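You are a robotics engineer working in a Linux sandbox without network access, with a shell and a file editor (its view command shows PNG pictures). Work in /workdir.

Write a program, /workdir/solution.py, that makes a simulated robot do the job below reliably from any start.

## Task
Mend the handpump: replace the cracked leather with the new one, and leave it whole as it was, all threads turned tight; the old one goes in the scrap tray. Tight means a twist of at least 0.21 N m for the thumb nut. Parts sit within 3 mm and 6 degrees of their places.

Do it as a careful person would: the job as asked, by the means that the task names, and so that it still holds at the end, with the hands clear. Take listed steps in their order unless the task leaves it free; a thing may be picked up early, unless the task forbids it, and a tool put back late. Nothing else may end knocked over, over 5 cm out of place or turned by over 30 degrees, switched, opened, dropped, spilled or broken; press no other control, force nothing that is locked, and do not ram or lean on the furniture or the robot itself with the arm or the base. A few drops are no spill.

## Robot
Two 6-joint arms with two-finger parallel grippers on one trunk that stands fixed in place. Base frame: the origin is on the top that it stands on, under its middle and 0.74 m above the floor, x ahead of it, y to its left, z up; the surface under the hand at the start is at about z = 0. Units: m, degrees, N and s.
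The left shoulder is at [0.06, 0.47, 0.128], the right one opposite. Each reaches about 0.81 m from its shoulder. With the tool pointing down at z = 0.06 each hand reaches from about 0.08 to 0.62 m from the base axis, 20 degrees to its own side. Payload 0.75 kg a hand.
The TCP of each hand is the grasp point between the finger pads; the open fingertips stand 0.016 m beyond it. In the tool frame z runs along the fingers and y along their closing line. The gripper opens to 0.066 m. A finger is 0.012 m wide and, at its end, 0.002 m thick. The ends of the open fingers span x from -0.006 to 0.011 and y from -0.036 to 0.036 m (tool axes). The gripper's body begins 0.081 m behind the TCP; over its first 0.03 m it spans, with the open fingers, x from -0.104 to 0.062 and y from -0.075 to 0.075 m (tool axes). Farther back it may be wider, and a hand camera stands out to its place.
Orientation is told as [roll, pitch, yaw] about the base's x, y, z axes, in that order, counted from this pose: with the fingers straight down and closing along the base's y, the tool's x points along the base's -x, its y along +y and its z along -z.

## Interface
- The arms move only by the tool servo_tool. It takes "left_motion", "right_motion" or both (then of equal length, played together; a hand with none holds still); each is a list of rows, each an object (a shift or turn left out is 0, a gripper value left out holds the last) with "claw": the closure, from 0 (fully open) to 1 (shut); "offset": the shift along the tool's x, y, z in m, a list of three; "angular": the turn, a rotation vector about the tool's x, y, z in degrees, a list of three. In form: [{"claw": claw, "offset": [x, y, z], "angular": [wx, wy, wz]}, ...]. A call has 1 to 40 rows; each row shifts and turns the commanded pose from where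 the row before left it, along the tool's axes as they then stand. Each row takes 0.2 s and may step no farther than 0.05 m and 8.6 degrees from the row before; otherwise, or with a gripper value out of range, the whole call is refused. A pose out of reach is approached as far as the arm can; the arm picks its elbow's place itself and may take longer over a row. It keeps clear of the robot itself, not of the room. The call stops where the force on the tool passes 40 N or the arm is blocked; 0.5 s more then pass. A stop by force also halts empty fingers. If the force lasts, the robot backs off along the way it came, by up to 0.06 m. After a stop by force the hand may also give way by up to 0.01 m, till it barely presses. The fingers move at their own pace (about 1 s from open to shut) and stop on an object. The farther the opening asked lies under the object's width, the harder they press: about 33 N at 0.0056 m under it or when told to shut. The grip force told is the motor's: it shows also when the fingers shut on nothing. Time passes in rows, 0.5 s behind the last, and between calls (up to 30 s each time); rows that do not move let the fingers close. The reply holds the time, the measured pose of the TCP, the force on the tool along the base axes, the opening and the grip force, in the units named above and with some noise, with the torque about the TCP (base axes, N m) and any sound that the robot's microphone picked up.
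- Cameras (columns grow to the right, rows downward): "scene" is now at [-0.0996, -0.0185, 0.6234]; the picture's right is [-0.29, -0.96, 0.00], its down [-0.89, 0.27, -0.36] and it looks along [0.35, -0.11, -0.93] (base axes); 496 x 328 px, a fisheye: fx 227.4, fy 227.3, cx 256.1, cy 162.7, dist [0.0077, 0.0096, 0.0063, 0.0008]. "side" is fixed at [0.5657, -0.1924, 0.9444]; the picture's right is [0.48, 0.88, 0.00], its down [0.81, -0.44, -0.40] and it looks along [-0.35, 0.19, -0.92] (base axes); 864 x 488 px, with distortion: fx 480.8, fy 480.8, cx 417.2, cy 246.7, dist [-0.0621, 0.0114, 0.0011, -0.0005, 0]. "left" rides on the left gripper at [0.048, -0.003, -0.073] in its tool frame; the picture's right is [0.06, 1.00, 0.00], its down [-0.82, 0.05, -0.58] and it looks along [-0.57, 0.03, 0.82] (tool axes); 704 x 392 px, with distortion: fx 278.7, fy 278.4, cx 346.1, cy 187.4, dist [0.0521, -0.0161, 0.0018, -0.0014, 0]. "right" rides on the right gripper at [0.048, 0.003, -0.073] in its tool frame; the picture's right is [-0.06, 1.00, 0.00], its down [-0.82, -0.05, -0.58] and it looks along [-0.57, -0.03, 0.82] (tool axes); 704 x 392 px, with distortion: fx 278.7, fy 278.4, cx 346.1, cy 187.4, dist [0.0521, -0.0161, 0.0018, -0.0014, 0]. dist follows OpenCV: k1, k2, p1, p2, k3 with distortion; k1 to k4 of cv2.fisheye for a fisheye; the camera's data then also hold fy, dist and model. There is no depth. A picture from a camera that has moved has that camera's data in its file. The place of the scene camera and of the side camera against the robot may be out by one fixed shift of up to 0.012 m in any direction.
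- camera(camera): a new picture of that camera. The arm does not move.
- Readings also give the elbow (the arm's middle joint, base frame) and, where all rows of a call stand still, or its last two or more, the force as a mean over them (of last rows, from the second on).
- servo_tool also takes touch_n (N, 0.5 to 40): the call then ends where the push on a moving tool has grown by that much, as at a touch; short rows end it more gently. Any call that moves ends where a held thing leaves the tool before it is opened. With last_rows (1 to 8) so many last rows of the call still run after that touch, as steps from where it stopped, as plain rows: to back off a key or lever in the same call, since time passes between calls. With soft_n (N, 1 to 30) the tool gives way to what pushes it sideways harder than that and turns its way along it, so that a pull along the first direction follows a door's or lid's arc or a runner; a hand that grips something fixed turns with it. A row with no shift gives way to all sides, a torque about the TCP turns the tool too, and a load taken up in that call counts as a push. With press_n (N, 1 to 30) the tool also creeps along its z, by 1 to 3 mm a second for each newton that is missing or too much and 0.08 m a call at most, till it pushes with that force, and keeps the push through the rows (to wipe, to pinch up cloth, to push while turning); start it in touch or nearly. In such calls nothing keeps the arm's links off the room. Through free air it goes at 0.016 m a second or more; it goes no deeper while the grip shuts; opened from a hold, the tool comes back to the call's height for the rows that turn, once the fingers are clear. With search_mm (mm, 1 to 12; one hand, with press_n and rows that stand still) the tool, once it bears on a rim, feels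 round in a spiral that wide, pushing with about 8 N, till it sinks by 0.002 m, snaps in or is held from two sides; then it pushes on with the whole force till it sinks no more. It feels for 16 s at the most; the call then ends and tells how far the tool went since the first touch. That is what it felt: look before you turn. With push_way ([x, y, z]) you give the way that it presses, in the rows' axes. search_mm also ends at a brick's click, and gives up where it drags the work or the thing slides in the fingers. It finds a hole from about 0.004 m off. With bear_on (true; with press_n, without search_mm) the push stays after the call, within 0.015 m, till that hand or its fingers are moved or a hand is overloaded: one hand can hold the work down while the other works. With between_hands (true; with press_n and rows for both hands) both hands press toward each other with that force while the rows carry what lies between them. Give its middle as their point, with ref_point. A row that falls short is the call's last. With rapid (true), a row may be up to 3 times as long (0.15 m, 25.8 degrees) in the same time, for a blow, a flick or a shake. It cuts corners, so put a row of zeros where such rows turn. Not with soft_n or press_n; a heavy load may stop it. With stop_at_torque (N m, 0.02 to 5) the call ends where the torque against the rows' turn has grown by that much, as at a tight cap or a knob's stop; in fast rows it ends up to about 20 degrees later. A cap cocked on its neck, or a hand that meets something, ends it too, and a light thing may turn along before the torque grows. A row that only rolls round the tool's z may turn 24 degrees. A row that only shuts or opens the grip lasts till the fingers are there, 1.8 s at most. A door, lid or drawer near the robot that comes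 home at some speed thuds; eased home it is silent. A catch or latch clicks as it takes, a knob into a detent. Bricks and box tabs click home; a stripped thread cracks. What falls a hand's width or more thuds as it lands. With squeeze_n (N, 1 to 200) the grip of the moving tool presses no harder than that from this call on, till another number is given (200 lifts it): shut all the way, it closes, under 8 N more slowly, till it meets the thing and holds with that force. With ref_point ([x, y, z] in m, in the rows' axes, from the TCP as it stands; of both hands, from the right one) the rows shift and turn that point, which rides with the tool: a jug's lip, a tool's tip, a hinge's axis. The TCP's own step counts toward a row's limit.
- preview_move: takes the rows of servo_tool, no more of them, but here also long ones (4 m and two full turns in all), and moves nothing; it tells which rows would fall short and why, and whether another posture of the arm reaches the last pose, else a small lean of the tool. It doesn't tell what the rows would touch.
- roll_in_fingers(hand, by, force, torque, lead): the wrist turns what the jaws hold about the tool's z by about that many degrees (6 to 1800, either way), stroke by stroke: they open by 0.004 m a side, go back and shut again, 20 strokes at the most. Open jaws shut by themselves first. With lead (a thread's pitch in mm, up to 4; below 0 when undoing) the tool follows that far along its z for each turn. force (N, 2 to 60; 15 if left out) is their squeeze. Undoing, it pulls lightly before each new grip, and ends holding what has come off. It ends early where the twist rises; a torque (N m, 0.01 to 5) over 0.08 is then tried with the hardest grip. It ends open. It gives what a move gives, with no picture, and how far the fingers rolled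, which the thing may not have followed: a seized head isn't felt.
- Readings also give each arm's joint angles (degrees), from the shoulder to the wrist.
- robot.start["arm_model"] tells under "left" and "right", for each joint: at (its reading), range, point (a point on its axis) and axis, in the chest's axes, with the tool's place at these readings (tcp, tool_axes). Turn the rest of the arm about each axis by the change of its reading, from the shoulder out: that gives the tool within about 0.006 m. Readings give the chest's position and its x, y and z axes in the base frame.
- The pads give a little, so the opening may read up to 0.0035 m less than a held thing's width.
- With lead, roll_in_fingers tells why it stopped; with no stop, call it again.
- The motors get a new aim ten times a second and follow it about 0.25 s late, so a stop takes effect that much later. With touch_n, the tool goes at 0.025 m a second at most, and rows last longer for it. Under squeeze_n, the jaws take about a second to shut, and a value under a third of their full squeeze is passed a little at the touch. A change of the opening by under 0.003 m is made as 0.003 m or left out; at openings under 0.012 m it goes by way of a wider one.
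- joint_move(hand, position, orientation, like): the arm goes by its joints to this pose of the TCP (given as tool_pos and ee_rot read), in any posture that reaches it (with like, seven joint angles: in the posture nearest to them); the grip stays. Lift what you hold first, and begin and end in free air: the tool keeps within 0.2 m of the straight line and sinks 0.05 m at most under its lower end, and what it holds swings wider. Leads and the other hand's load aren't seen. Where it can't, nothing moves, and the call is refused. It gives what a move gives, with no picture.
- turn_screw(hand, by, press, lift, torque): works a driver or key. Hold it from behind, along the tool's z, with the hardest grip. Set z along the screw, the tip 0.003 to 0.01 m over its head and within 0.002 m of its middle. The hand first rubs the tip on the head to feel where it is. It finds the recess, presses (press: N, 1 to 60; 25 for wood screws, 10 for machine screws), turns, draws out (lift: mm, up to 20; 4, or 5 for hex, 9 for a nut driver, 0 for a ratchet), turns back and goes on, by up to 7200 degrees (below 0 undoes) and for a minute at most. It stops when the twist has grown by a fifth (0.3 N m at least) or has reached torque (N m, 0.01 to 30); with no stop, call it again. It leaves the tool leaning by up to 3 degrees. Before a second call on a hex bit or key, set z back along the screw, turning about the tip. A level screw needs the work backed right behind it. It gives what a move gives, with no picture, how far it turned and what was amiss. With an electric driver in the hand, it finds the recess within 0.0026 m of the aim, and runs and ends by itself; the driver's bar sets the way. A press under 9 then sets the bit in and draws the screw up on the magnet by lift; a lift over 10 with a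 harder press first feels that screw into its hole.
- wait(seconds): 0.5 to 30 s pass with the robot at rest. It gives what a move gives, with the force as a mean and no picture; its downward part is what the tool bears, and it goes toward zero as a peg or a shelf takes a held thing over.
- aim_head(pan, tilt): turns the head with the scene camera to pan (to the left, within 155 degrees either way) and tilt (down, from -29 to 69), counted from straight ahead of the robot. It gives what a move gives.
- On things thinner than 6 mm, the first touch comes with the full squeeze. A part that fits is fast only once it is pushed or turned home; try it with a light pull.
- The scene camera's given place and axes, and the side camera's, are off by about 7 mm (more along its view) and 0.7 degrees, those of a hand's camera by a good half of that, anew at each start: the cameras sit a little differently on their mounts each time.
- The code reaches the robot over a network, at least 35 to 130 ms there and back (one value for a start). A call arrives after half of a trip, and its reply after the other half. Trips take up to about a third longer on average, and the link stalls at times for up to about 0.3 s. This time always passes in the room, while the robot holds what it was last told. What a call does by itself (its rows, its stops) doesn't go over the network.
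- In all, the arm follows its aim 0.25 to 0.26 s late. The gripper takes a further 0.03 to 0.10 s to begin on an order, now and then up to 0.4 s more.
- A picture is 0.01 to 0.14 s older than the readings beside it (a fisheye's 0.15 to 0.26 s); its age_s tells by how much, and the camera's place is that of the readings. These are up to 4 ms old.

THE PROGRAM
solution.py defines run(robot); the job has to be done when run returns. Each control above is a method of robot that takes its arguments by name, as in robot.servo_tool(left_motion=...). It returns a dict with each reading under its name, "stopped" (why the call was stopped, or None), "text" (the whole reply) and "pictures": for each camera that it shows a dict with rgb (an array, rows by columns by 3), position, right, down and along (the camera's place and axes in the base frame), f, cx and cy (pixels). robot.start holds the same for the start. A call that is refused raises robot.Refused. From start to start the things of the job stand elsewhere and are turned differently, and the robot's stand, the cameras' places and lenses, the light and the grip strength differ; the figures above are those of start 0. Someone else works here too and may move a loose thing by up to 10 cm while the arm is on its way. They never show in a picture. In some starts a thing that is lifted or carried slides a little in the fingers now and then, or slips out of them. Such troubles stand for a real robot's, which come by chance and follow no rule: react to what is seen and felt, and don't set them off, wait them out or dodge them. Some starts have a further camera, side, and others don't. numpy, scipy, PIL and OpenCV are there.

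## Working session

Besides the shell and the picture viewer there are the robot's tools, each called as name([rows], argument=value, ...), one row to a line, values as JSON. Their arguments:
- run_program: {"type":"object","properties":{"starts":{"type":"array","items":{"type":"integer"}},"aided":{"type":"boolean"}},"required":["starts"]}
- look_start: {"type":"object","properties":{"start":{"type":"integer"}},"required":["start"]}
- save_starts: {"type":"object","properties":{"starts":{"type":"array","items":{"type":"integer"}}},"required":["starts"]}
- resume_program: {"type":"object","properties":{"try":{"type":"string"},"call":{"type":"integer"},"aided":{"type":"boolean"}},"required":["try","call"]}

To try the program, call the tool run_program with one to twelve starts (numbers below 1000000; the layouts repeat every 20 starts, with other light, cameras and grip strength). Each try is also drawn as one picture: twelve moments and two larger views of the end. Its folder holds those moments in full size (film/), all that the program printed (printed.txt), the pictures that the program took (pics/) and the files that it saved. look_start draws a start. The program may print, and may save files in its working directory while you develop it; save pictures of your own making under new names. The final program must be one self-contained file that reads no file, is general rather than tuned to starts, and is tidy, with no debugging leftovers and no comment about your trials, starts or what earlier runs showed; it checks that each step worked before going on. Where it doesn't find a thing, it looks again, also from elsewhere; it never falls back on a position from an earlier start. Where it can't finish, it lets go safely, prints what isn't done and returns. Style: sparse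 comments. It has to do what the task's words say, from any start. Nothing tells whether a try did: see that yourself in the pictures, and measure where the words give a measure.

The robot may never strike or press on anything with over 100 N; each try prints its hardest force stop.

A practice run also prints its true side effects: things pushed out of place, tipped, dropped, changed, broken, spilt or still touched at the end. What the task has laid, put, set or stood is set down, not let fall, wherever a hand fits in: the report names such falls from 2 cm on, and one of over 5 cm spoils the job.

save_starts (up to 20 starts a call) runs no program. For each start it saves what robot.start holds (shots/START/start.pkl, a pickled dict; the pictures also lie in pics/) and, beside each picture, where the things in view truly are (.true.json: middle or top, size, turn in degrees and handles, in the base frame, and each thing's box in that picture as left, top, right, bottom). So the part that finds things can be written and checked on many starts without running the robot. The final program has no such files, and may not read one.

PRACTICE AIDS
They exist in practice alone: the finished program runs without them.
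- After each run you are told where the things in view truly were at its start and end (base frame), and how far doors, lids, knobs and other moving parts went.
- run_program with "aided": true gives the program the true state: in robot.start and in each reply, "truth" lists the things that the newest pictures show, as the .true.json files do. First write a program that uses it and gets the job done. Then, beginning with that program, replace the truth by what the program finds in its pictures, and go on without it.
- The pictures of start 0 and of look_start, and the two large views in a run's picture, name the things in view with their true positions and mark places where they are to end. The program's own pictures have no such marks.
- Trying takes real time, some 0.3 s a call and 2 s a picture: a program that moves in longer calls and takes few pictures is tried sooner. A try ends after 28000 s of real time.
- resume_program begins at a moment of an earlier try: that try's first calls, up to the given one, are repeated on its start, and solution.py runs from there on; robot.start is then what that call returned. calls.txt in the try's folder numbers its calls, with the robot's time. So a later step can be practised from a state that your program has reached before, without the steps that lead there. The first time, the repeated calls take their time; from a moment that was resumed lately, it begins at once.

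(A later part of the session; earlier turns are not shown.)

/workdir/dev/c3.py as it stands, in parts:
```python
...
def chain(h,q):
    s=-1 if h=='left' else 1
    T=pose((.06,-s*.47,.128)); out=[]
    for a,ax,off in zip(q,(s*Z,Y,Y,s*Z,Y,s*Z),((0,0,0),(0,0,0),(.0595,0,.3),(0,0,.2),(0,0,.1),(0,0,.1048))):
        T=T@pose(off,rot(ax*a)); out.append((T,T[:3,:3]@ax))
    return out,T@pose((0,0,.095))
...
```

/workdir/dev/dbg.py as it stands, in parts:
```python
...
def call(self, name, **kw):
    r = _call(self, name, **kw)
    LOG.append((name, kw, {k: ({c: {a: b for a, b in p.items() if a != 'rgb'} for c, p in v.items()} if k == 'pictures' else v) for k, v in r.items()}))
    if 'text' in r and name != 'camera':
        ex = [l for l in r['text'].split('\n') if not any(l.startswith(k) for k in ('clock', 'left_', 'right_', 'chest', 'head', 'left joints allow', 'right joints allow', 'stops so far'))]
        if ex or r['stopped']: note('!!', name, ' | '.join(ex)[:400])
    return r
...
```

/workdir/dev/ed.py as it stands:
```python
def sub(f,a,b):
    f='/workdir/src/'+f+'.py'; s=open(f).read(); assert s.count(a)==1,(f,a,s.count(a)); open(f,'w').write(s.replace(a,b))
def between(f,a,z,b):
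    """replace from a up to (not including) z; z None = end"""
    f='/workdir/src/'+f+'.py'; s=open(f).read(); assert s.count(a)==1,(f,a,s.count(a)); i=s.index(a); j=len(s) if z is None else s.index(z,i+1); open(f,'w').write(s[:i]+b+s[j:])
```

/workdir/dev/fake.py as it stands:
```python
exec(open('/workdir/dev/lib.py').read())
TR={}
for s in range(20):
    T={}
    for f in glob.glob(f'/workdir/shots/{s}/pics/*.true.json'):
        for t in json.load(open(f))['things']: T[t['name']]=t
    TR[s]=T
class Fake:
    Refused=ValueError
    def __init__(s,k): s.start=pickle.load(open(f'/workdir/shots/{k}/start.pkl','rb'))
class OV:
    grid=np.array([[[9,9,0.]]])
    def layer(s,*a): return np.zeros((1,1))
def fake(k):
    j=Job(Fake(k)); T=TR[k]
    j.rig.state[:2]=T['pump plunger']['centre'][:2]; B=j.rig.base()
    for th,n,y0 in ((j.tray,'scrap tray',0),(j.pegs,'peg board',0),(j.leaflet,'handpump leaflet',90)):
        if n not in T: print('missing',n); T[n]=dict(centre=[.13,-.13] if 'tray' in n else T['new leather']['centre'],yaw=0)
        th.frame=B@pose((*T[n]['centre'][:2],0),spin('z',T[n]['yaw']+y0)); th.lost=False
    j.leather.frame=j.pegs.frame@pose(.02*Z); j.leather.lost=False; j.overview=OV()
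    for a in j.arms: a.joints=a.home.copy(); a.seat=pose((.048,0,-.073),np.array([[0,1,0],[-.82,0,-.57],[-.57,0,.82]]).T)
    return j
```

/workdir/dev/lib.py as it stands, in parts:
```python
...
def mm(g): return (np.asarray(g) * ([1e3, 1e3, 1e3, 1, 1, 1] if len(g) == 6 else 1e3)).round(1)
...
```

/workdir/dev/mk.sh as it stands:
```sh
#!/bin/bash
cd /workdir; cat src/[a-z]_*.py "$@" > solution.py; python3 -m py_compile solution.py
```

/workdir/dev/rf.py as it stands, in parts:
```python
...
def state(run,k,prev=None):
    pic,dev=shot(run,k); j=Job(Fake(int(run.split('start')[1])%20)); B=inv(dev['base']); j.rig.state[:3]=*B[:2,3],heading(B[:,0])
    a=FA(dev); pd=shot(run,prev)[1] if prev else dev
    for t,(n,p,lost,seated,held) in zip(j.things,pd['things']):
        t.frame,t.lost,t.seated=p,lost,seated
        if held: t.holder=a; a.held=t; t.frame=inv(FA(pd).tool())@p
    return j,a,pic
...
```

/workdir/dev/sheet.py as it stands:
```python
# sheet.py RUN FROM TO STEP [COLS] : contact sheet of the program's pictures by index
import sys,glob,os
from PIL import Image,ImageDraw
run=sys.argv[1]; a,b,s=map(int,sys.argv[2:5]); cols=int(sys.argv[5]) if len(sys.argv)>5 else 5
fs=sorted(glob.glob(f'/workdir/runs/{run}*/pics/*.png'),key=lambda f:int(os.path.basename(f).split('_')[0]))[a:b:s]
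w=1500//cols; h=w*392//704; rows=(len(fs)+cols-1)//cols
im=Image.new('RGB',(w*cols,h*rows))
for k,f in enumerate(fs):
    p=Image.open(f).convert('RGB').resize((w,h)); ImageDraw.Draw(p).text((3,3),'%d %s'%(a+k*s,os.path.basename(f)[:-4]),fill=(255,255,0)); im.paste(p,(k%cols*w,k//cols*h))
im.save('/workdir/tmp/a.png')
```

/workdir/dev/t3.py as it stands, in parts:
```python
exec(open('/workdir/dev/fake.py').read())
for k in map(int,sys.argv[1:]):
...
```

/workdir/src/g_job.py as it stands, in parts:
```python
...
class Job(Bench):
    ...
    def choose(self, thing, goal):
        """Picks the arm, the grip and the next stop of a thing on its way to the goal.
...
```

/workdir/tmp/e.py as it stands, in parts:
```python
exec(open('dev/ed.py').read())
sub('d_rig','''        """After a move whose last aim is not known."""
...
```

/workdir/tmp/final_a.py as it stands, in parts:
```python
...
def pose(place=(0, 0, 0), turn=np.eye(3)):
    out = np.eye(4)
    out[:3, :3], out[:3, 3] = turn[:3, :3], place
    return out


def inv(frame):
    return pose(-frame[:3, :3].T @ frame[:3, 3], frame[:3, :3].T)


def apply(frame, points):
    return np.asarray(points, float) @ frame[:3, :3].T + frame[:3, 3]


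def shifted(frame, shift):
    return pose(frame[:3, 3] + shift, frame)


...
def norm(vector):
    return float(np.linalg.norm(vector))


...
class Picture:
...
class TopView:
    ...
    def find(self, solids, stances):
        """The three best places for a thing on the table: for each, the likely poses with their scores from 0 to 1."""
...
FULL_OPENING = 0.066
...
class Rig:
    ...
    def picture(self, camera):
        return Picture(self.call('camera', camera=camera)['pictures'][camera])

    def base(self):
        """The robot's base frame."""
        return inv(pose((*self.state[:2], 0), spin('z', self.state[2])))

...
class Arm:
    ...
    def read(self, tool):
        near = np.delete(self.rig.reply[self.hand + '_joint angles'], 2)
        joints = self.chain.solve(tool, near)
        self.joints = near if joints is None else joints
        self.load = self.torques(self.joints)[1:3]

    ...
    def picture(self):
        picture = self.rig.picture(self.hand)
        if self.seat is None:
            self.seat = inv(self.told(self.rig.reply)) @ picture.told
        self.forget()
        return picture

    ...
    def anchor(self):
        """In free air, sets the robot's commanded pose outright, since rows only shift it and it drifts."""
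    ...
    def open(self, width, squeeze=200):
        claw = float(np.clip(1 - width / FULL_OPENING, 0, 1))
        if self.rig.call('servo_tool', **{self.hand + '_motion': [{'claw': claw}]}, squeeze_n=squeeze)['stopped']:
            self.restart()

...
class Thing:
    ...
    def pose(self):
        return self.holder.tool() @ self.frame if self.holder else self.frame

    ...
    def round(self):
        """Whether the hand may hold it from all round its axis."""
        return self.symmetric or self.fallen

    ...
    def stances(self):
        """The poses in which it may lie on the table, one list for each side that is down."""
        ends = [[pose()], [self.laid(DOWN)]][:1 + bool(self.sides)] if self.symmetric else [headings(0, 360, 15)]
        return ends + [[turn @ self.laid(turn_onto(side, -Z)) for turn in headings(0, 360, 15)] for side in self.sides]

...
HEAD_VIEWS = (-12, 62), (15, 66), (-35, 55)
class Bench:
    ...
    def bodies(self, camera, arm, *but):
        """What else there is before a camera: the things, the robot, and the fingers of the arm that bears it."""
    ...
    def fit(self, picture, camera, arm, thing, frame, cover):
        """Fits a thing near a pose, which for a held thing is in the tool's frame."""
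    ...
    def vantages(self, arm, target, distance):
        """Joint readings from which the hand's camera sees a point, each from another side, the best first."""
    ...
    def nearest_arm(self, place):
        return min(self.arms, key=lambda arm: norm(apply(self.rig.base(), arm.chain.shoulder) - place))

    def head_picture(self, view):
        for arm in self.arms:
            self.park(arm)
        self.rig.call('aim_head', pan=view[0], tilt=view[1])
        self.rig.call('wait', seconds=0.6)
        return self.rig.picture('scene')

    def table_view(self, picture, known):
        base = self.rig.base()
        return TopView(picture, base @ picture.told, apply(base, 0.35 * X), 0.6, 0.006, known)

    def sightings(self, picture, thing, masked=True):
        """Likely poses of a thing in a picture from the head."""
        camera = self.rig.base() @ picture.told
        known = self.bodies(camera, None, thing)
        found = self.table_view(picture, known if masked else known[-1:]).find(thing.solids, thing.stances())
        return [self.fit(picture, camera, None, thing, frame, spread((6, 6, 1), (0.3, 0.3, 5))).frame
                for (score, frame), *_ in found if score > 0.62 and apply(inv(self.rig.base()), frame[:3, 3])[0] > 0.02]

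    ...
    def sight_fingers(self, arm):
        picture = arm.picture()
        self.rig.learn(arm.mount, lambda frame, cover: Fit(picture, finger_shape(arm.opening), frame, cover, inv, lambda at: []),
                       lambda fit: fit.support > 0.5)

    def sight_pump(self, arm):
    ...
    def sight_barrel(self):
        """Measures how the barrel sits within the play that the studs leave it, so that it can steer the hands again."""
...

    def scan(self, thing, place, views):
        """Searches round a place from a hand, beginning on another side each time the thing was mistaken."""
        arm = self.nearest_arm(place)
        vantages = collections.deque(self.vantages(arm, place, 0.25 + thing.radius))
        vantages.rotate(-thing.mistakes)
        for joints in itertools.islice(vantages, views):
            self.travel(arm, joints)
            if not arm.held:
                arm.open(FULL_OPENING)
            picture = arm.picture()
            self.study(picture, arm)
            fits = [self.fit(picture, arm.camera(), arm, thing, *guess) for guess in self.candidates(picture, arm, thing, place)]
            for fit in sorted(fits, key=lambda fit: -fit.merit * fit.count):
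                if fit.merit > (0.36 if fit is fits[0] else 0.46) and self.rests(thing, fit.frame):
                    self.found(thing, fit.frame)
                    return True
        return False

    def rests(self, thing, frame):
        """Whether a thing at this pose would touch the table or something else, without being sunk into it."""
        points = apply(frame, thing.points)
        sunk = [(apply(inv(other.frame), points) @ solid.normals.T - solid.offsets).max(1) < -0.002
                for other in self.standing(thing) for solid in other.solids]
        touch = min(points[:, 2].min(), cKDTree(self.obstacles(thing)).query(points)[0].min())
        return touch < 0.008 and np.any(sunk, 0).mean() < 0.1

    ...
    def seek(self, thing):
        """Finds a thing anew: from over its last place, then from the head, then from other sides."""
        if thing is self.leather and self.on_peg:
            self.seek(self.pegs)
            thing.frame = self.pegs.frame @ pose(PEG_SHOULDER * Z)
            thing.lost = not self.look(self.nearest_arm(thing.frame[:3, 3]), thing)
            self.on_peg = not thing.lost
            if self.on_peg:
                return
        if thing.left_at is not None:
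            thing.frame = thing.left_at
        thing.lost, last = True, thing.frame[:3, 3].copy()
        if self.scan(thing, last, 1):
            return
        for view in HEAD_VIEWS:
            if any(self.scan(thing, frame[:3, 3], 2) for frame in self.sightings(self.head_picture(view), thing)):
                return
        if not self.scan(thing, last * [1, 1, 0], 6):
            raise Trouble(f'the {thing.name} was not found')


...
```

```bash
cd /workdir; cat runs/043_start313/pics/364_scene.json | cut -c1-400; cat > tmp/q16.py <<'E'
exec(open('/workdir/dev/fake.py').read())
def pic(run,name):
    f=glob.glob(f'/workdir/runs/{run}*/pics/{name}*.png')[0]; d=json.load(open(f[:-4]+'.json')); return Picture({**d,'rgb':cv2.imread(f)[...,::-1]})
j=fake(13); B=j.rig.base()
j.nuts[0].frame=pose((-.17,.08,0)); j.nuts[0].seated=False; j.nuts[0].lost=True
n=j.nuts[1]; n.lost=True; n.seated=False
for name in ('364_scene','379_scene','433_scene'):
    p=pic('043_start313',name); cam=B@p.told; known=j.bodies(cam,None,n)
    found=j.table_view(p,known).find(n.solids,n.stances())
    print(name,[(round(float(s),2),mm(apply(inv(B),f[:3,3])).round().tolist()) for (s,f),*_ in found])
E
python3 tmp/q16.py
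```

```text
{"position": [-0.0877, -0.0153, 0.6315], "right": [-0.2071, -0.9783, 0.0], "down": [-0.8635, 0.1828, -0.4701], "along": [0.4599, -0.0974, -0.8826], "f": 227.4, "cx": 256.1, "cy": 162.7, "fy": 227.3, "dist": [0.0077, 0.0096, 0.0063, 0.0008], "model": "fisheye", "age_s": 0.205}
364_scene [(0.91, [150.0, 102.0, 15.0]), (0.9, [-58.0, -186.0, 16.0]), (0.68, [-150.0, 239.0, 15.0])]
379_scene [(0.93, [152.0, 98.0, 6.0]), (0.92, [-58.0, -198.0, 16.0]), (0.73, [-46.0, -170.0, 15.0])]
433_scene [(0.89, [-58.0, -180.0, 16.0]), (0.88, [146.0, 114.0, 16.0]), (0.67, [-132.0, -24.0, 15.0])]
```

```bash
cd /workdir; ls runs/043_start313/pics/*.png | wc -l; python3 dev/sheet.py 043_start313 104 128 1 6
```

```text
272
```

View /workdir/tmp/a.png

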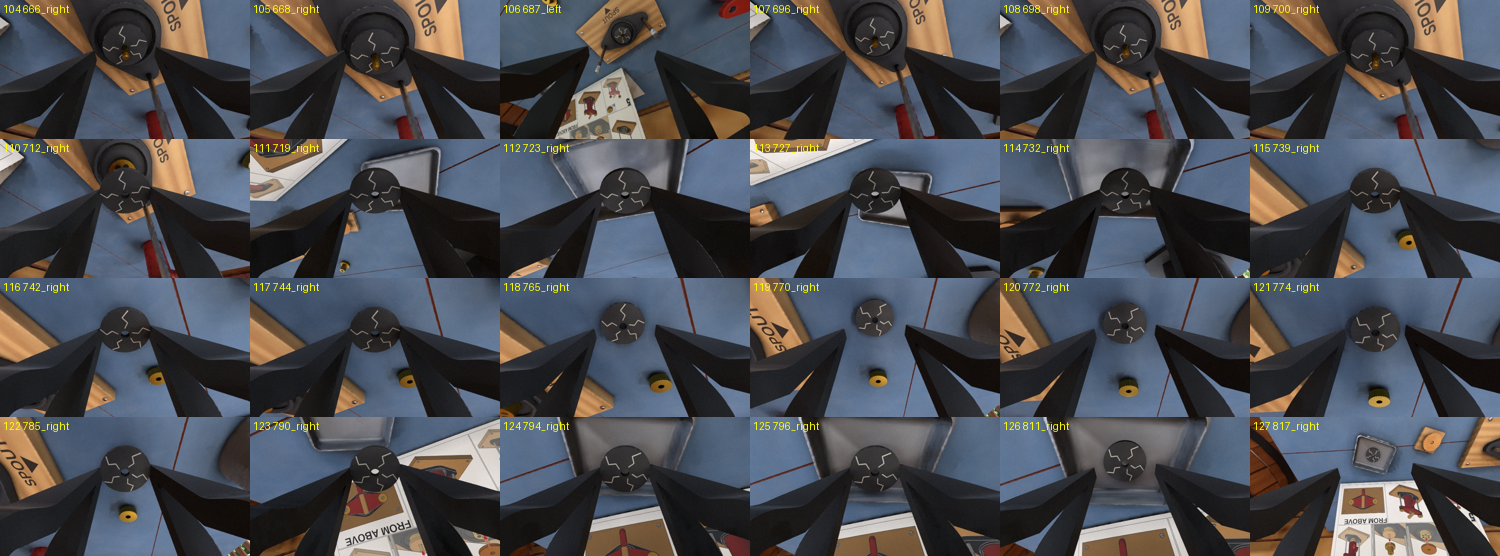

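```bash
cd /workdir; python3 - <<'E'
exec(open('dev/ed.py').read())
sub('f_bench','''        """Likely poses of a thing in a picture from the head."""
        camera = self.rig.base() @ picture.told
''','''        """Likely poses of a thing in a picture from the head. A part of the pump may have rolled to behind the robot's mast."""
        camera, nearest = self.rig.base() @ picture.told, -0.13 if thing.grip else 0.02
''')
sub('f_bench',"apply(inv(self.rig.base()), frame[:3, 3])[0] > 0.02]","apply(inv(self.rig.base()), frame[:3, 3])[0] > nearest]")
sub('f_bench',"def scan(self, thing, place, views):","def scan(self, thing, place, views, within=np.inf):")
sub('f_bench',"""                if fit.merit > (0.36 if fit is fits[0] else 0.46) and self.rests(thing, fit.frame):
""","""                near = norm(fit.frame[:2, 3] - place[:2]) < within
                if near and fit.merit > (0.36 if fit is fits[0] else 0.46) and self.rests(thing, fit.frame):
""")
sub('f_bench',"""            if any(self.scan(thing, frame[:3, 3], 2) for frame in self.sightings(self.head_picture(view), thing)):
""","""            sighted = self.sightings(self.head_picture(view), thing)
            if any(self.scan(thing, frame[:3, 3], 2, 0.04 + 2 * thing.radius) for frame in sighted):
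""")
E
cat > tmp/q17.py <<'E'
exec(open('/workdir/dev/fake.py').read())
k=int(sys.argv[1]); j=fake(k); B=j.rig.base(); n=j.nuts[1]; n.seated=False; goal=shifted(j.seats[n],.008*Z); rng=np.random.default_rng(0)
print(j.arms[0].chain.limits)
for x in eval(sys.argv[2]):
    out='x%5.2f '%x
    for y in eval(sys.argv[3]):
        p=apply(B,(x,y,0)); s=''
        n.lost=True; s+='%d'%len(list(j.vantages(j.nearest_arm(p),p,.25+n.radius))); n.lost=False
        for side in (0,1,2):
            S=n.stances()[side]; n.frame=shifted(S[rng.integers(len(S))],p)
            try: j.choose(n,goal); s+='+'
            except Trouble: s+='-'; n.lost=False
        out+=' %5.2f:%s'%(y,s)
    print(out,flush=True)
E
(python3 tmp/q17.py 13 "(-.11,)" "(-.3,-.2,-.1,.1,.2,.3)" > tmp/q17a.txt 2>&1 &) ; timeout 560 python3 tmp/q17.py 13 "(-.04,.03)" "(-.3,-.185,-.1,.1,.2)"; cat tmp/q17a.txt
```

```text
[[-175. -104.    2. -175. -105. -175.]
 [ 175.   70.  178.  175.  126.  175.]]
x-0.04  -0.30:6+++ -0.18:5+++ -0.10:4+++  0.10:4+++  0.20:6+++
x 0.03  -0.30:6+++ -0.18:6+++ -0.10:4+++  0.10:4+++  0.20:6+++
[[-175. -104.    2. -175. -105. -175.]
 [ 175.   70.  178.  175.  126.  175.]]
x-0.11  -0.30:6+++ -0.20:6+++ -0.10:5+++  0.10:5+++  0.20:6+++  0.30:6+++
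```

```bash
cd /workdir; tail -8 runs/043_start313/calls.txt | tr '\n' ';'; cat > tmp/mk313.py <<'E'
exec(open('/workdir/dev/fake.py').read())
j=fake(13); S=j.rig.robot.start
j.cracked.frame=shifted(j.tray.frame,.004*Z); j.cracked.seated=False; j.leather.frame=j.seats[j.leather]; j.leather.seated=True
j.nuts[0].frame=shifted(j.nuts[0].frame,.001*Z); n=j.nuts[1]; n.lost=True; n.seated=False; n.frame=shifted(n.frame,.03*Z)
open('/workdir/tmp/res_x.py','w').write(f'''
class Proxy:
    def __init__(s, r): s.r = r; s.start = {{'arm_model': {S['arm_model']!r}, **r.start, 'chest position': {list(S['chest position'])!r}}}
    def __getattr__(s, n): return getattr(s.r, n)
def survey(self):
    self.rig.state[:3] = {j.rig.state[:3].tolist()!r}
    for t, (p, lost, seated) in zip(self.things, {[(t.frame.tolist(),bool(t.lost),bool(t.seated)) for t in j.things]!r}):
        t.frame, t.lost, t.seated = np.array(p), lost, seated
    self.on_peg = False
    self.rig.call('wait', seconds=1)
    for arm in self.arms:
        arm.anchor(); arm.open(FULL_OPENING); self.sight_fingers(arm)
    picture = self.head_picture(HEAD_VIEWS[0])
    self.overview = self.table_view(picture, self.bodies(self.rig.base() @ picture.told, None))
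    for arm in self.arms[::-1]: self.sight_pump(arm)
    self.sight_barrel()
Job.survey = survey
_steps = Job.steps
Job.steps = lambda self: _steps(self)[-2:]
_run2 = run
def run(robot): _run2(Proxy(robot))
''')
E
python3 tmp/mk313.py; dev/mk.sh dev/dbg.py tmp/res_x.py
```

```text
1530 4474.0 s servo_tool;1531 4480.4 s servo_tool;1532 4481.2 s servo_tool;1533 4481.4 s camera;1534 4510.1 s joint_move;1535 4511.4 s servo_tool;1536 4520.0 s servo_tool;1537 4522.8 s servo_tool;
```

resume_program(try="043_start313", call=1537)

```text
start 313: the program ran to its end; ended at 5332 s after 464 calls; force stops 0; side effects: none; picture: runs/044_start313/film.png
truly, at the start (base frame, m): new leather middle [0.3, -0.222, 0.023], turned -108.0 degrees; pump barrel middle [0.304, 0.0, 0.09], turned -90.0 degrees; thumb nut middle [0.325, 0.064, 0.15], turned -90.0 degrees; thumb nut middle [0.325, -0.064, 0.15], turned -90.0 degrees; lift pump scrap top [0.327, -0.378, 0.004], turned -111.0 degrees; pump plunger middle [0.325, 0.0, 0.117], slid to -0.0 (shut 0.0, open 0.04); peg board middle [0.3, -0.222, 0.012], turned -108.0 degrees; handpump leaflet middle [0.526, -0.296, 0.133], turned -91.0 degrees; scrap tray middle [0.327, -0.378, 0.013], turned -111.0 degrees
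truly, at the end (base frame, m): new leather middle [0.326, 0.0, 0.045], turned 39.0 degrees; pump barrel middle [0.303, -0.001, 0.09], turned -90.0 degrees; thumb nut middle [0.325, 0.064, 0.15], turned -50.0 degrees; thumb nut middle [0.325, -0.064, 0.15], turned 108.0 degrees; cracked leather middle [0.328, -0.378, 0.007], turned 155.0 degrees; lift pump scrap top [0.327, -0.378, 0.004], turned -111.0 degrees; scrap tray middle [0.327, -0.378, 0.013], turned -111.0 degrees; peg board middle [0.3, -0.222, 0.012], turned -108.0 degrees; handpump leaflet middle [0.526, -0.296, 0.133], turned -91.0 degrees
truly, parts that move: pump plunger slides from 0 (shut) to 40 (open) mm: -0 at the start, -0 to 1.4 on the way, -0 at the end
The thumb nuts are tight at 0.31 and 0.33 N m.
The pump is mended.
calls 464 pictures 54 cpu 73
```

```bash
cd /workdir; grep -E "^#[0-9]+ +(seek|scan|plan|take|put|carry|TROUBLE|!!|run_down|tighten)" runs/044_start313/trace.txt | sed -E 's/ +/ /g' | cut -c1-150 | head -30; python3 dev/sheet.py 044_start313 12 60 2 8
```

```text
#30 carry right thumb nut [ 0. -64. 150.] 0.009000000000000015 t=4579
#30 seek right thumb nut t=4579
#30 scan right thumb nut 1 t=4579
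#41 scan right thumb nut 2 0.06965647971121959 t=4607
#45 plan lying ('right', 'lean 140', array([-176.6, -98.9, 14.8]))
#45 take right thumb nut right [-8.6 5. 5. ] t=4617
#69 put right right thumb nut lying 0.0 t=4663
#90 plan lying ('right', 'lean 60', array([-164.2, -101.3, 3.5]))
#90 take right thumb nut right [-9.8 5.8 13.3] t=4705
#114 put right right thumb nut lying 0.0 t=4757
#134 plan [ 0. -64. 150.] ('right', 'lean 5', array([ 0., -64., 150.]))
#134 take right thumb nut right [-0.6 1. 21. ] t=4798
#157 put right right thumb nut [ 0. -64. 150.] 0.009000000000000015 t=4837
#186 run_down right thumb nut t=4876
#266 tighten right thumb nut 75 t=5004
#329 tighten left thumb nut t=5092
#389 tighten right thumb nut t=5194
#431 tighten left thumb nut t=5266
```

View /workdir/tmp/a.png

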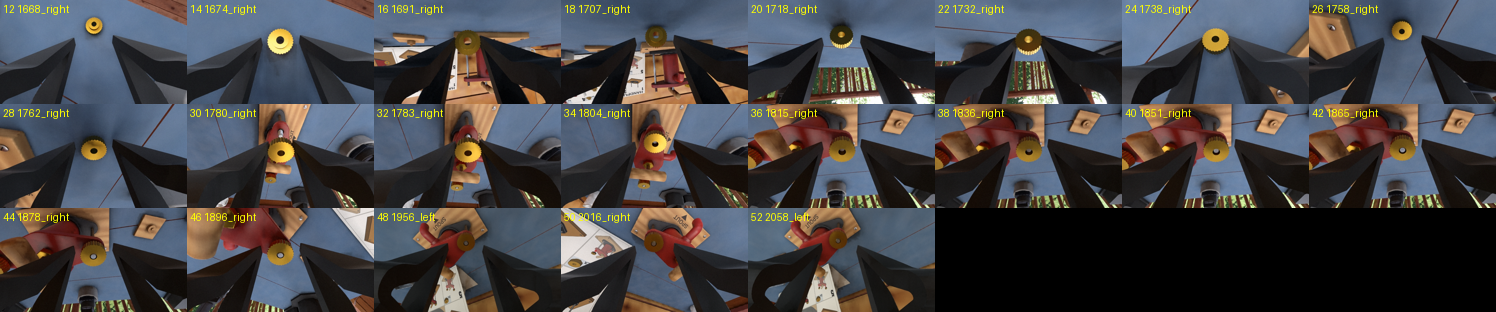

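```bash
cd /workdir; python3 - <<'E'
L=[l.split() for l in open('/workdir/runs/043_start313/calls.txt') if l[0].isdigit()]
c=[i for i,l in enumerate(L) if l[-1]=='camera']
print('; '.join(' '.join(l).replace('servo_tool','st') for l in L[c[101]:c[103]+1]))
E
```

```text
612 1612.0 s camera; 613 1613.7 s st; 614 1614.7 s st; 615 1615.7 s st; 616 1617.1 s st; 617 1618.5 s st; 618 1620.1 s st; 619 1622.2 s st; 620 1624.0 s st; 621 1627.2 s st; 622 1629.3 s st; 623 1632.4 s st; 624 1633.2 s joint_move; 625 1634.6 s st; 626 1641.8 s st; 627 1642.8 s joint_move; 628 1650.3 s st; 629 1651.5 s st; 630 1651.6 s camera; 631 1658.5 s st; 632 1659.6 s joint_move; 633 1667.0 s st; 634 1670.3 s joint_move; 635 1674.3 s st; 636 1678.3 s st; 637 1680.7 s st; 638 1682.3 s st; 639 1682.5 s camera
```

```bash
cd /workdir; cat > solution.py <<'E'
def run(robot):
    print(robot.start['text'][:1400])
    robot.camera(camera='right'); robot.camera(camera='scene'); robot.camera(camera='left')
    try: robot.camera(camera='side')
    except Exception as e: print(e)
E
```

```text
(no output)
```

resume_program(try="043_start313", call=622)

```text
start 313: the program ran to its end; ended at 1630 s after 4 calls; force stops 0; side effects: none; picture: runs/045_start313/film.png
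truly, at the start (base frame, m): new leather middle [0.3, -0.222, 0.023], turned -108.0 degrees; pump barrel middle [0.304, 0.0, 0.09], turned -90.0 degrees; thumb nut middle [0.325, 0.064, 0.15], turned -90.0 degrees; thumb nut middle [0.325, -0.064, 0.15], turned -90.0 degrees; lift pump scrap top [0.327, -0.378, 0.004], turned -111.0 degrees; pump plunger middle [0.325, 0.0, 0.117], slid to -0.0 (shut 0.0, open 0.04); peg board middle [0.3, -0.222, 0.012], turned -108.0 degrees; handpump leaflet middle [0.526, -0.296, 0.133], turned -91.0 degrees; scrap tray middle [0.327, -0.378, 0.013], turned -111.0 degrees
truly, at the end (base frame, m): new leather middle [0.3, -0.222, 0.023], turned -108.0 degrees; valve weight middle [0.157, -0.1, 0.012], turned -95.0 degrees; pump barrel middle [0.364, 0.256, 0.06], turned -90.0 degrees; thumb nut middle [0.16, 0.101, 0.008], turned -30.0 degrees; thumb nut middle [-0.038, -0.185, 0.008], turned -125.0 degrees; cracked leather middle [0.325, 0.0, 0.045], turned -91.0 degrees; lift pump scrap top [0.327, -0.378, 0.004], turned -111.0 degrees; peg board middle [0.3, -0.222, 0.012], turned -108.0 degrees; pump plunger middle [0.385, 0.256, 0.088], slid to 0.0004 (shut 0.0, open 0.04); handpump leaflet middle [0.526, -0.296, 0.133], turned -91.0 degrees; scrap tray middle [0.327, -0.378, 0.013], turned -111.0 degrees
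truly, parts that move: pump plunger slides from 0 (shut) to 40 (open) mm: -0 at the start, -0 to 0.6 on the way, 0.4 at the end
clock: 1629.3
left_tool_pos: [0.2358, 0.4215, 0.327]
left_ee_rot: [-0.3, -1.6, 0.2]
left_wrist_force: [-0.1, -0.3, -0.3]
left_ft_torque: [-0.02, 0.0, 0.0]
left_grip_width: 0.04
left_grasp_force: 0.1
left_joint angles: [15.6, -30.7, 0.0, 99.1, -0.2, 110.1, 15.6]
left_elbow: [-0.0379, 0.497, 0.4159]
right_tool_pos: [0.3303, -0.0077, 0.1022]
right_ee_rot: [0.3, -0.2, 61.3]
right_wrist_force: [-0.3, 0.3, -0.4]
right_ft_torque: [-0.06, 0.01, -0.03]
right_grip_width: 0.0
right_grasp_force: 0.1
right_joint angles: [59.6, 39.1, 0.0, 54.9, 0.3, 85.8, -1.8]
right_elbow: [0.1791, -0.2669, 0.3231]
right joints allow a turn about the tool's z of: [170.0, -170.0]
chest position: [0.0, 0.0, 0.128]
chest axes: [[1.0, 0.0, 0.0], [0.0, 1.0, 0.0], [0.0, 0.0, 1.0]]
head pan, tilt: [-12.0, 61.9]
stops so far: 1
stopped in row 6 (right hand): the held thing left the tool; the commanded pose is now the measured one
```

```bash
cd /workdir; python3 - <<'E'
L=[l.split() for l in open('/workdir/runs/043_start313/calls.txt') if l[0].isdigit()]
c=[i for i,l in enumerate(L) if l[-1]=='camera']
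print('; '.join('%s %s %.1f'%(b[0],b[-1][:3],float(b[1])-float(a[1])) for a,b in zip(L[c[103]:c[112]],L[c[103]+1:])))
E
grep -l "blocked" runs/04*/printed.txt runs/03*/printed.txt runs/03*/trace.txt runs/041*/trace.txt 2>/dev/null
```

```text
640 ser 2.1; 641 cam 0.1; 642 ser 1.8; 643 cam 0.1; 644 ser 1.6; 645 ser 1.3; 646 ser 1.6; 647 ser 1.8; 648 ser 1.8; 649 ser 1.8; 650 ser 1.8; 651 ser 1.9; 652 ser 1.8; 653 ser 1.8; 654 ser 2.0; 655 cam 0.1; 656 ser 4.0; 657 joi 0.8; 658 ser 2.2; 659 ser 8.7; 660 ser 3.4; 661 cam 0.1; 662 joi 3.3; 663 ser 1.6; 664 ser 1.7; 665 cam 0.1; 666 ser 4.1; 667 joi 0.8; 668 ser 2.6; 669 cam 0.1; 670 joi 3.4; 671 ser 1.8; 672 ser 2.0; 673 ser 1.8; 674 cam 0.1; 675 ser 2.5; 676 joi 4.3; 677 ser 6.4; 678 ser 1.8; 679 ser 5.7; 680 ser 2.0; 681 cam 0.1; 682 joi 1.9; 683 ser 1.8; 684 cam 0.1
runs/043_start313/printed.txt
```

resume_program(try="043_start313", call=658)

```text
start 313: the program ran to its end; ended at 1713 s after 4 calls; force stops 0; side effects: lift pump worn is still touched; picture: runs/046_start313/film.png
truly, at the start (base frame, m): new leather middle [0.3, -0.222, 0.023], turned -108.0 degrees; pump barrel middle [0.304, 0.0, 0.09], turned -90.0 degrees; thumb nut middle [0.325, 0.064, 0.15], turned -90.0 degrees; thumb nut middle [0.325, -0.064, 0.15], turned -90.0 degrees; lift pump scrap top [0.327, -0.378, 0.004], turned -111.0 degrees; pump plunger middle [0.325, 0.0, 0.117], slid to -0.0 (shut 0.0, open 0.04); peg board middle [0.3, -0.222, 0.012], turned -108.0 degrees; handpump leaflet middle [0.526, -0.296, 0.133], turned -91.0 degrees; scrap tray middle [0.327, -0.378, 0.013], turned -111.0 degrees
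truly, at the end (base frame, m): new leather middle [0.3, -0.222, 0.023], turned -108.0 degrees; valve weight middle [0.157, -0.1, 0.012], turned -95.0 degrees; pump barrel middle [0.364, 0.256, 0.06], turned -90.0 degrees; thumb nut middle [0.16, 0.101, 0.008], turned -30.0 degrees; thumb nut middle [-0.038, -0.185, 0.008], turned -125.0 degrees; cracked leather middle [0.317, -0.01, 0.241], turned -90.0 degrees; lift pump scrap top [0.327, -0.378, 0.004], turned -111.0 degrees; pump plunger middle [0.385, 0.256, 0.088], slid to 0.0004 (shut 0.0, open 0.04); peg board middle [0.3, -0.222, 0.012], turned -108.0 degrees; handpump leaflet middle [0.526, -0.296, 0.133], turned -91.0 degrees; scrap tray middle [0.327, -0.378, 0.013], turned -111.0 degrees
truly, parts that move: pump plunger slides from 0 (shut) to 40 (open) mm: -0 at the start, -0 to 0.4 on the way, 0.4 at the end
clock: 1712.9
left_tool_pos: [0.2379, 0.4204, 0.3224]
left_ee_rot: [0.0, -0.1, -0.3]
left_wrist_force: [-0.4, 0.0, -1.2]
left_ft_torque: [-0.06, -0.05, -0.02]
left_grip_width: 0.0659
left_grasp_force: 0.1
left_joint angles: [15.5, -29.7, 0.0, 99.4, 0.0, 110.3, 15.2]
left_elbow: [-0.0329, 0.496, 0.4179]
right_tool_pos: [0.3221, -0.0189, 0.251]
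right_ee_rot: [0.3, -18.1, 61.2]
right_wrist_force: [2.1, 3.7, -1.0]
right_ft_torque: [-0.07, 0.05, -0.01]
right_grip_width: 0.0431
right_grasp_force: 17.5
right_joint angles: [59.5, 21.4, 0.0, 58.0, 0.8, 82.5, -1.7]
right_elbow: [0.1441, -0.3279, 0.3861]
right joints allow a turn about the tool's z of: [170.0, -170.0]
chest position: [0.0, 0.0, 0.128]
chest axes: [[1.0, 0.0, 0.0], [0.0, 1.0, 0.0], [0.0, 0.0, 1.0]]
head pan, tilt: [-12.0, 61.9]
stops so far: 1
```

resume_program(try="043_start313", call=660)

```text
start 313: the program ran to its end; ended at 1726 s after 4 calls; force stops 0; side effects: lift pump worn is still touched; picture: runs/047_start313/film.png
truly, at the start (base frame, m): new leather middle [0.3, -0.222, 0.023], turned -108.0 degrees; pump barrel middle [0.304, 0.0, 0.09], turned -90.0 degrees; thumb nut middle [0.325, 0.064, 0.15], turned -90.0 degrees; thumb nut middle [0.325, -0.064, 0.15], turned -90.0 degrees; lift pump scrap top [0.327, -0.378, 0.004], turned -111.0 degrees; pump plunger middle [0.325, 0.0, 0.117], slid to -0.0 (shut 0.0, open 0.04); peg board middle [0.3, -0.222, 0.012], turned -108.0 degrees; handpump leaflet middle [0.526, -0.296, 0.133], turned -91.0 degrees; scrap tray middle [0.327, -0.378, 0.013], turned -111.0 degrees
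truly, at the end (base frame, m): new leather middle [0.3, -0.222, 0.023], turned -108.0 degrees; valve weight middle [0.157, -0.1, 0.012], turned -95.0 degrees; pump barrel middle [0.364, 0.256, 0.06], turned -90.0 degrees; thumb nut middle [0.16, 0.101, 0.008], turned -30.0 degrees; thumb nut middle [-0.038, -0.185, 0.008], turned -125.0 degrees; cracked leather middle [0.352, -0.369, 0.104], turned -2.0 degrees; lift pump scrap top [0.327, -0.378, 0.004], turned -111.0 degrees; scrap tray middle [0.327, -0.378, 0.013], turned -111.0 degrees; peg board middle [0.3, -0.222, 0.012], turned -108.0 degrees; handpump leaflet middle [0.526, -0.296, 0.133], turned -91.0 degrees; pump plunger middle [0.385, 0.256, 0.088], slid to 0.0004 (shut 0.0, open 0.04)
truly, parts that move: pump plunger slides from 0 (shut) to 40 (open) mm: -0 at the start, -0 to 0.4 on the way, 0.4 at the end
clock: 1725.0
left_tool_pos: [0.2376, 0.4205, 0.322]
left_ee_rot: [0.0, 0.0, -0.3]
left_wrist_force: [0.3, -0.3, 0.0]
left_ft_torque: [-0.03, 0.0, -0.02]
left_grip_width: 0.0659
left_grasp_force: 0.1
left_joint angles: [15.6, -29.7, 0.0, 99.5, 0.0, 110.3, 15.2]
left_elbow: [-0.0339, 0.496, 0.4179]
right_tool_pos: [0.3462, -0.3705, 0.1135]
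right_ee_rot: [-10.8, 5.2, 151.4]
right_wrist_force: [5.3, 2.1, 0.3]
right_ft_torque: [-0.1, 0.17, -0.01]
right_grip_width: 0.0431
right_grasp_force: 17.5
right_joint angles: [16.6, -13.0, 0.0, 127.5, 4.8, 54.2, -137.8]
right_elbow: [0.0511, -0.4729, 0.4341]
right joints allow a turn about the tool's z of: [310.0, -30.0]
chest position: [0.0, 0.0, 0.128]
chest axes: [[1.0, 0.0, 0.0], [0.0, 1.0, 0.0], [0.0, 0.0, 1.0]]
head pan, tilt: [-12.0, 61.9]
stops so far: 1
```

resume_program(try="043_start313", call=623)

```text
start 313: the program ran to its end; ended at 1633 s after 4 calls; force stops 0; side effects: none; picture: runs/048_start313/film.png
truly, at the start (base frame, m): new leather middle [0.3, -0.222, 0.023], turned -108.0 degrees; pump barrel middle [0.304, 0.0, 0.09], turned -90.0 degrees; thumb nut middle [0.325, 0.064, 0.15], turned -90.0 degrees; thumb nut middle [0.325, -0.064, 0.15], turned -90.0 degrees; lift pump scrap top [0.327, -0.378, 0.004], turned -111.0 degrees; pump plunger middle [0.325, 0.0, 0.117], slid to -0.0 (shut 0.0, open 0.04); peg board middle [0.3, -0.222, 0.012], turned -108.0 degrees; handpump leaflet middle [0.526, -0.296, 0.133], turned -91.0 degrees; scrap tray middle [0.327, -0.378, 0.013], turned -111.0 degrees
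truly, at the end (base frame, m): new leather middle [0.3, -0.222, 0.023], turned -108.0 degrees; valve weight middle [0.157, -0.1, 0.012], turned -95.0 degrees; pump barrel middle [0.364, 0.256, 0.06], turned -90.0 degrees; thumb nut middle [0.16, 0.101, 0.008], turned -30.0 degrees; thumb nut middle [-0.038, -0.185, 0.008], turned -125.0 degrees; cracked leather middle [0.325, 0.0, 0.045], turned -91.0 degrees; lift pump scrap top [0.327, -0.378, 0.004], turned -111.0 degrees; peg board middle [0.3, -0.222, 0.012], turned -108.0 degrees; pump plunger middle [0.385, 0.256, 0.088], slid to 0.0004 (shut 0.0, open 0.04); handpump leaflet middle [0.526, -0.296, 0.133], turned -91.0 degrees; scrap tray middle [0.327, -0.378, 0.013], turned -111.0 degrees
truly, parts that move: pump plunger slides from 0 (shut) to 40 (open) mm: -0 at the start, -0 to 0.4 on the way, 0.4 at the end
clock: 1632.4
left_tool_pos: [0.2358, 0.4216, 0.327]
left_ee_rot: [-0.3, -1.6, 0.2]
left_wrist_force: [-0.1, -0.3, -0.4]
left_ft_torque: [-0.02, 0.0, 0.0]
left_grip_width: 0.04
left_grasp_force: 0.1
left_joint angles: [15.6, -30.7, 0.0, 99.1, -0.2, 110.1, 15.6]
left_elbow: [-0.0379, 0.497, 0.4159]
right_tool_pos: [0.3308, -0.0079, 0.1371]
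right_ee_rot: [0.1, -4.0, 61.3]
right_wrist_force: [5.4, 9.8, 0.9]
right_ft_torque: [-0.15, 0.08, -0.03]
right_grip_width: 0.0
right_grasp_force: 0.1
right_joint angles: [59.5, 35.3, 0.0, 55.1, 0.3, 85.7, -1.8]
right_elbow: [0.1731, -0.2789, 0.3391]
right joints allow a turn about the tool's z of: [170.0, -170.0]
chest position: [0.0, 0.0, 0.128]
chest axes: [[1.0, 0.0, 0.0], [0.0, 1.0, 0.0], [0.0, 0.0, 1.0]]
head pan, tilt: [-12.0, 61.9]
stops so far: 1
```

resume_program(try="043_start313", call=666)

```text
start 313: the program ran to its end; ended at 1736 s after 4 calls; force stops 0; side effects: lift pump worn is still touched; picture: runs/049_start313/film.png
truly, at the start (base frame, m): new leather middle [0.3, -0.222, 0.023], turned -108.0 degrees; pump barrel middle [0.304, 0.0, 0.09], turned -90.0 degrees; thumb nut middle [0.325, 0.064, 0.15], turned -90.0 degrees; thumb nut middle [0.325, -0.064, 0.15], turned -90.0 degrees; lift pump scrap top [0.327, -0.378, 0.004], turned -111.0 degrees; pump plunger middle [0.325, 0.0, 0.117], slid to -0.0 (shut 0.0, open 0.04); peg board middle [0.3, -0.222, 0.012], turned -108.0 degrees; handpump leaflet middle [0.526, -0.296, 0.133], turned -91.0 degrees; scrap tray middle [0.327, -0.378, 0.013], turned -111.0 degrees
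truly, at the end (base frame, m): new leather middle [0.3, -0.222, 0.023], turned -108.0 degrees; valve weight middle [0.157, -0.1, 0.012], turned -95.0 degrees; pump barrel middle [0.364, 0.256, 0.06], turned -90.0 degrees; thumb nut middle [0.16, 0.101, 0.008], turned -30.0 degrees; thumb nut middle [-0.038, -0.185, 0.008], turned -125.0 degrees; cracked leather middle [0.38, -0.376, 0.083], turned -8.0 degrees; lift pump scrap top [0.327, -0.378, 0.004], turned -111.0 degrees; scrap tray middle [0.327, -0.378, 0.013], turned -111.0 degrees; handpump leaflet middle [0.526, -0.296, 0.133], turned -91.0 degrees; peg board middle [0.3, -0.222, 0.012], turned -108.0 degrees; pump plunger middle [0.385, 0.256, 0.088], slid to 0.0004 (shut 0.0, open 0.04)
truly, parts that move: pump plunger slides from 0 (shut) to 40 (open) mm: -0 at the start, -0 to 0.4 on the way, 0.4 at the end
clock: 1735.9
left_tool_pos: [0.2375, 0.4206, 0.322]
left_ee_rot: [0.0, 0.0, -0.3]
left_wrist_force: [0.1, -0.2, -0.2]
left_ft_torque: [-0.03, 0.0, -0.02]
left_grip_width: 0.0659
left_grasp_force: 0.1
left_joint angles: [15.6, -29.8, 0.0, 99.5, 0.0, 110.3, 15.2]
left_elbow: [-0.0339, 0.496, 0.4179]
right_tool_pos: [0.3734, -0.3778, 0.093]
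right_ee_rot: [-3.7, 6.3, 158.7]
right_wrist_force: [-0.9, -0.8, -4.2]
right_ft_torque: [-0.01, 0.11, -0.05]
right_grip_width: 0.0419
right_grasp_force: 18.9
right_joint angles: [17.0, -4.4, 0.0, 122.3, -1.3, 54.8, -141.3]
right_elbow: [0.0951, -0.4589, 0.4321]
right joints allow a turn about the tool's z of: [310.0, -30.0]
chest position: [0.0, 0.0, 0.128]
chest axes: [[1.0, 0.0, 0.0], [0.0, 1.0, 0.0], [0.0, 0.0, 1.0]]
head pan, tilt: [-12.0, 61.9]
stops so far: 1
```

```bash
cd /workdir; dev/mk.sh; md5sum solution.py; cp solution.py tmp/final_b.py; diff tmp/final_a.py tmp/final_b.py; grep -n '.\{131,\}' solution.py
```

```text
555a481e2645dae062adc011165de30d  solution.py
1373,1374c1373,1374
<         """Likely poses of a thing in a picture from the head."""
<         camera = self.rig.base() @ picture.told
---
>         """Likely poses of a thing in a picture from the head. A part of the pump may have rolled to behind the robot's mast."""
>         camera, nearest = self.rig.base() @ picture.told, -0.13 if thing.grip else 0.02
1378c1378
<                 for (score, frame), *_ in found if score > 0.62 and apply(inv(self.rig.base()), frame[:3, 3])[0] > 0.02]
---
>                 for (score, frame), *_ in found if score > 0.62 and apply(inv(self.rig.base()), frame[:3, 3])[0] > nearest]
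1460c1460
<     def scan(self, thing, place, views):
---
>     def scan(self, thing, place, views, within=np.inf):
1473c1473,1474
<                 if fit.merit > (0.36 if fit is fits[0] else 0.46) and self.rests(thing, fit.frame):
---
>                 near = norm(fit.frame[:2, 3] - place[:2]) < within
>                 if near and fit.merit > (0.36 if fit is fits[0] else 0.46) and self.rests(thing, fit.frame):
1506c1507,1508
<             if any(self.scan(thing, frame[:3, 3], 2) for frame in self.sightings(self.head_picture(view), thing)):
---
>             sighted = self.sightings(self.head_picture(view), thing)
>             if any(self.scan(thing, frame[:3, 3], 2, 0.04 + 2 * thing.radius) for frame in sighted):
```

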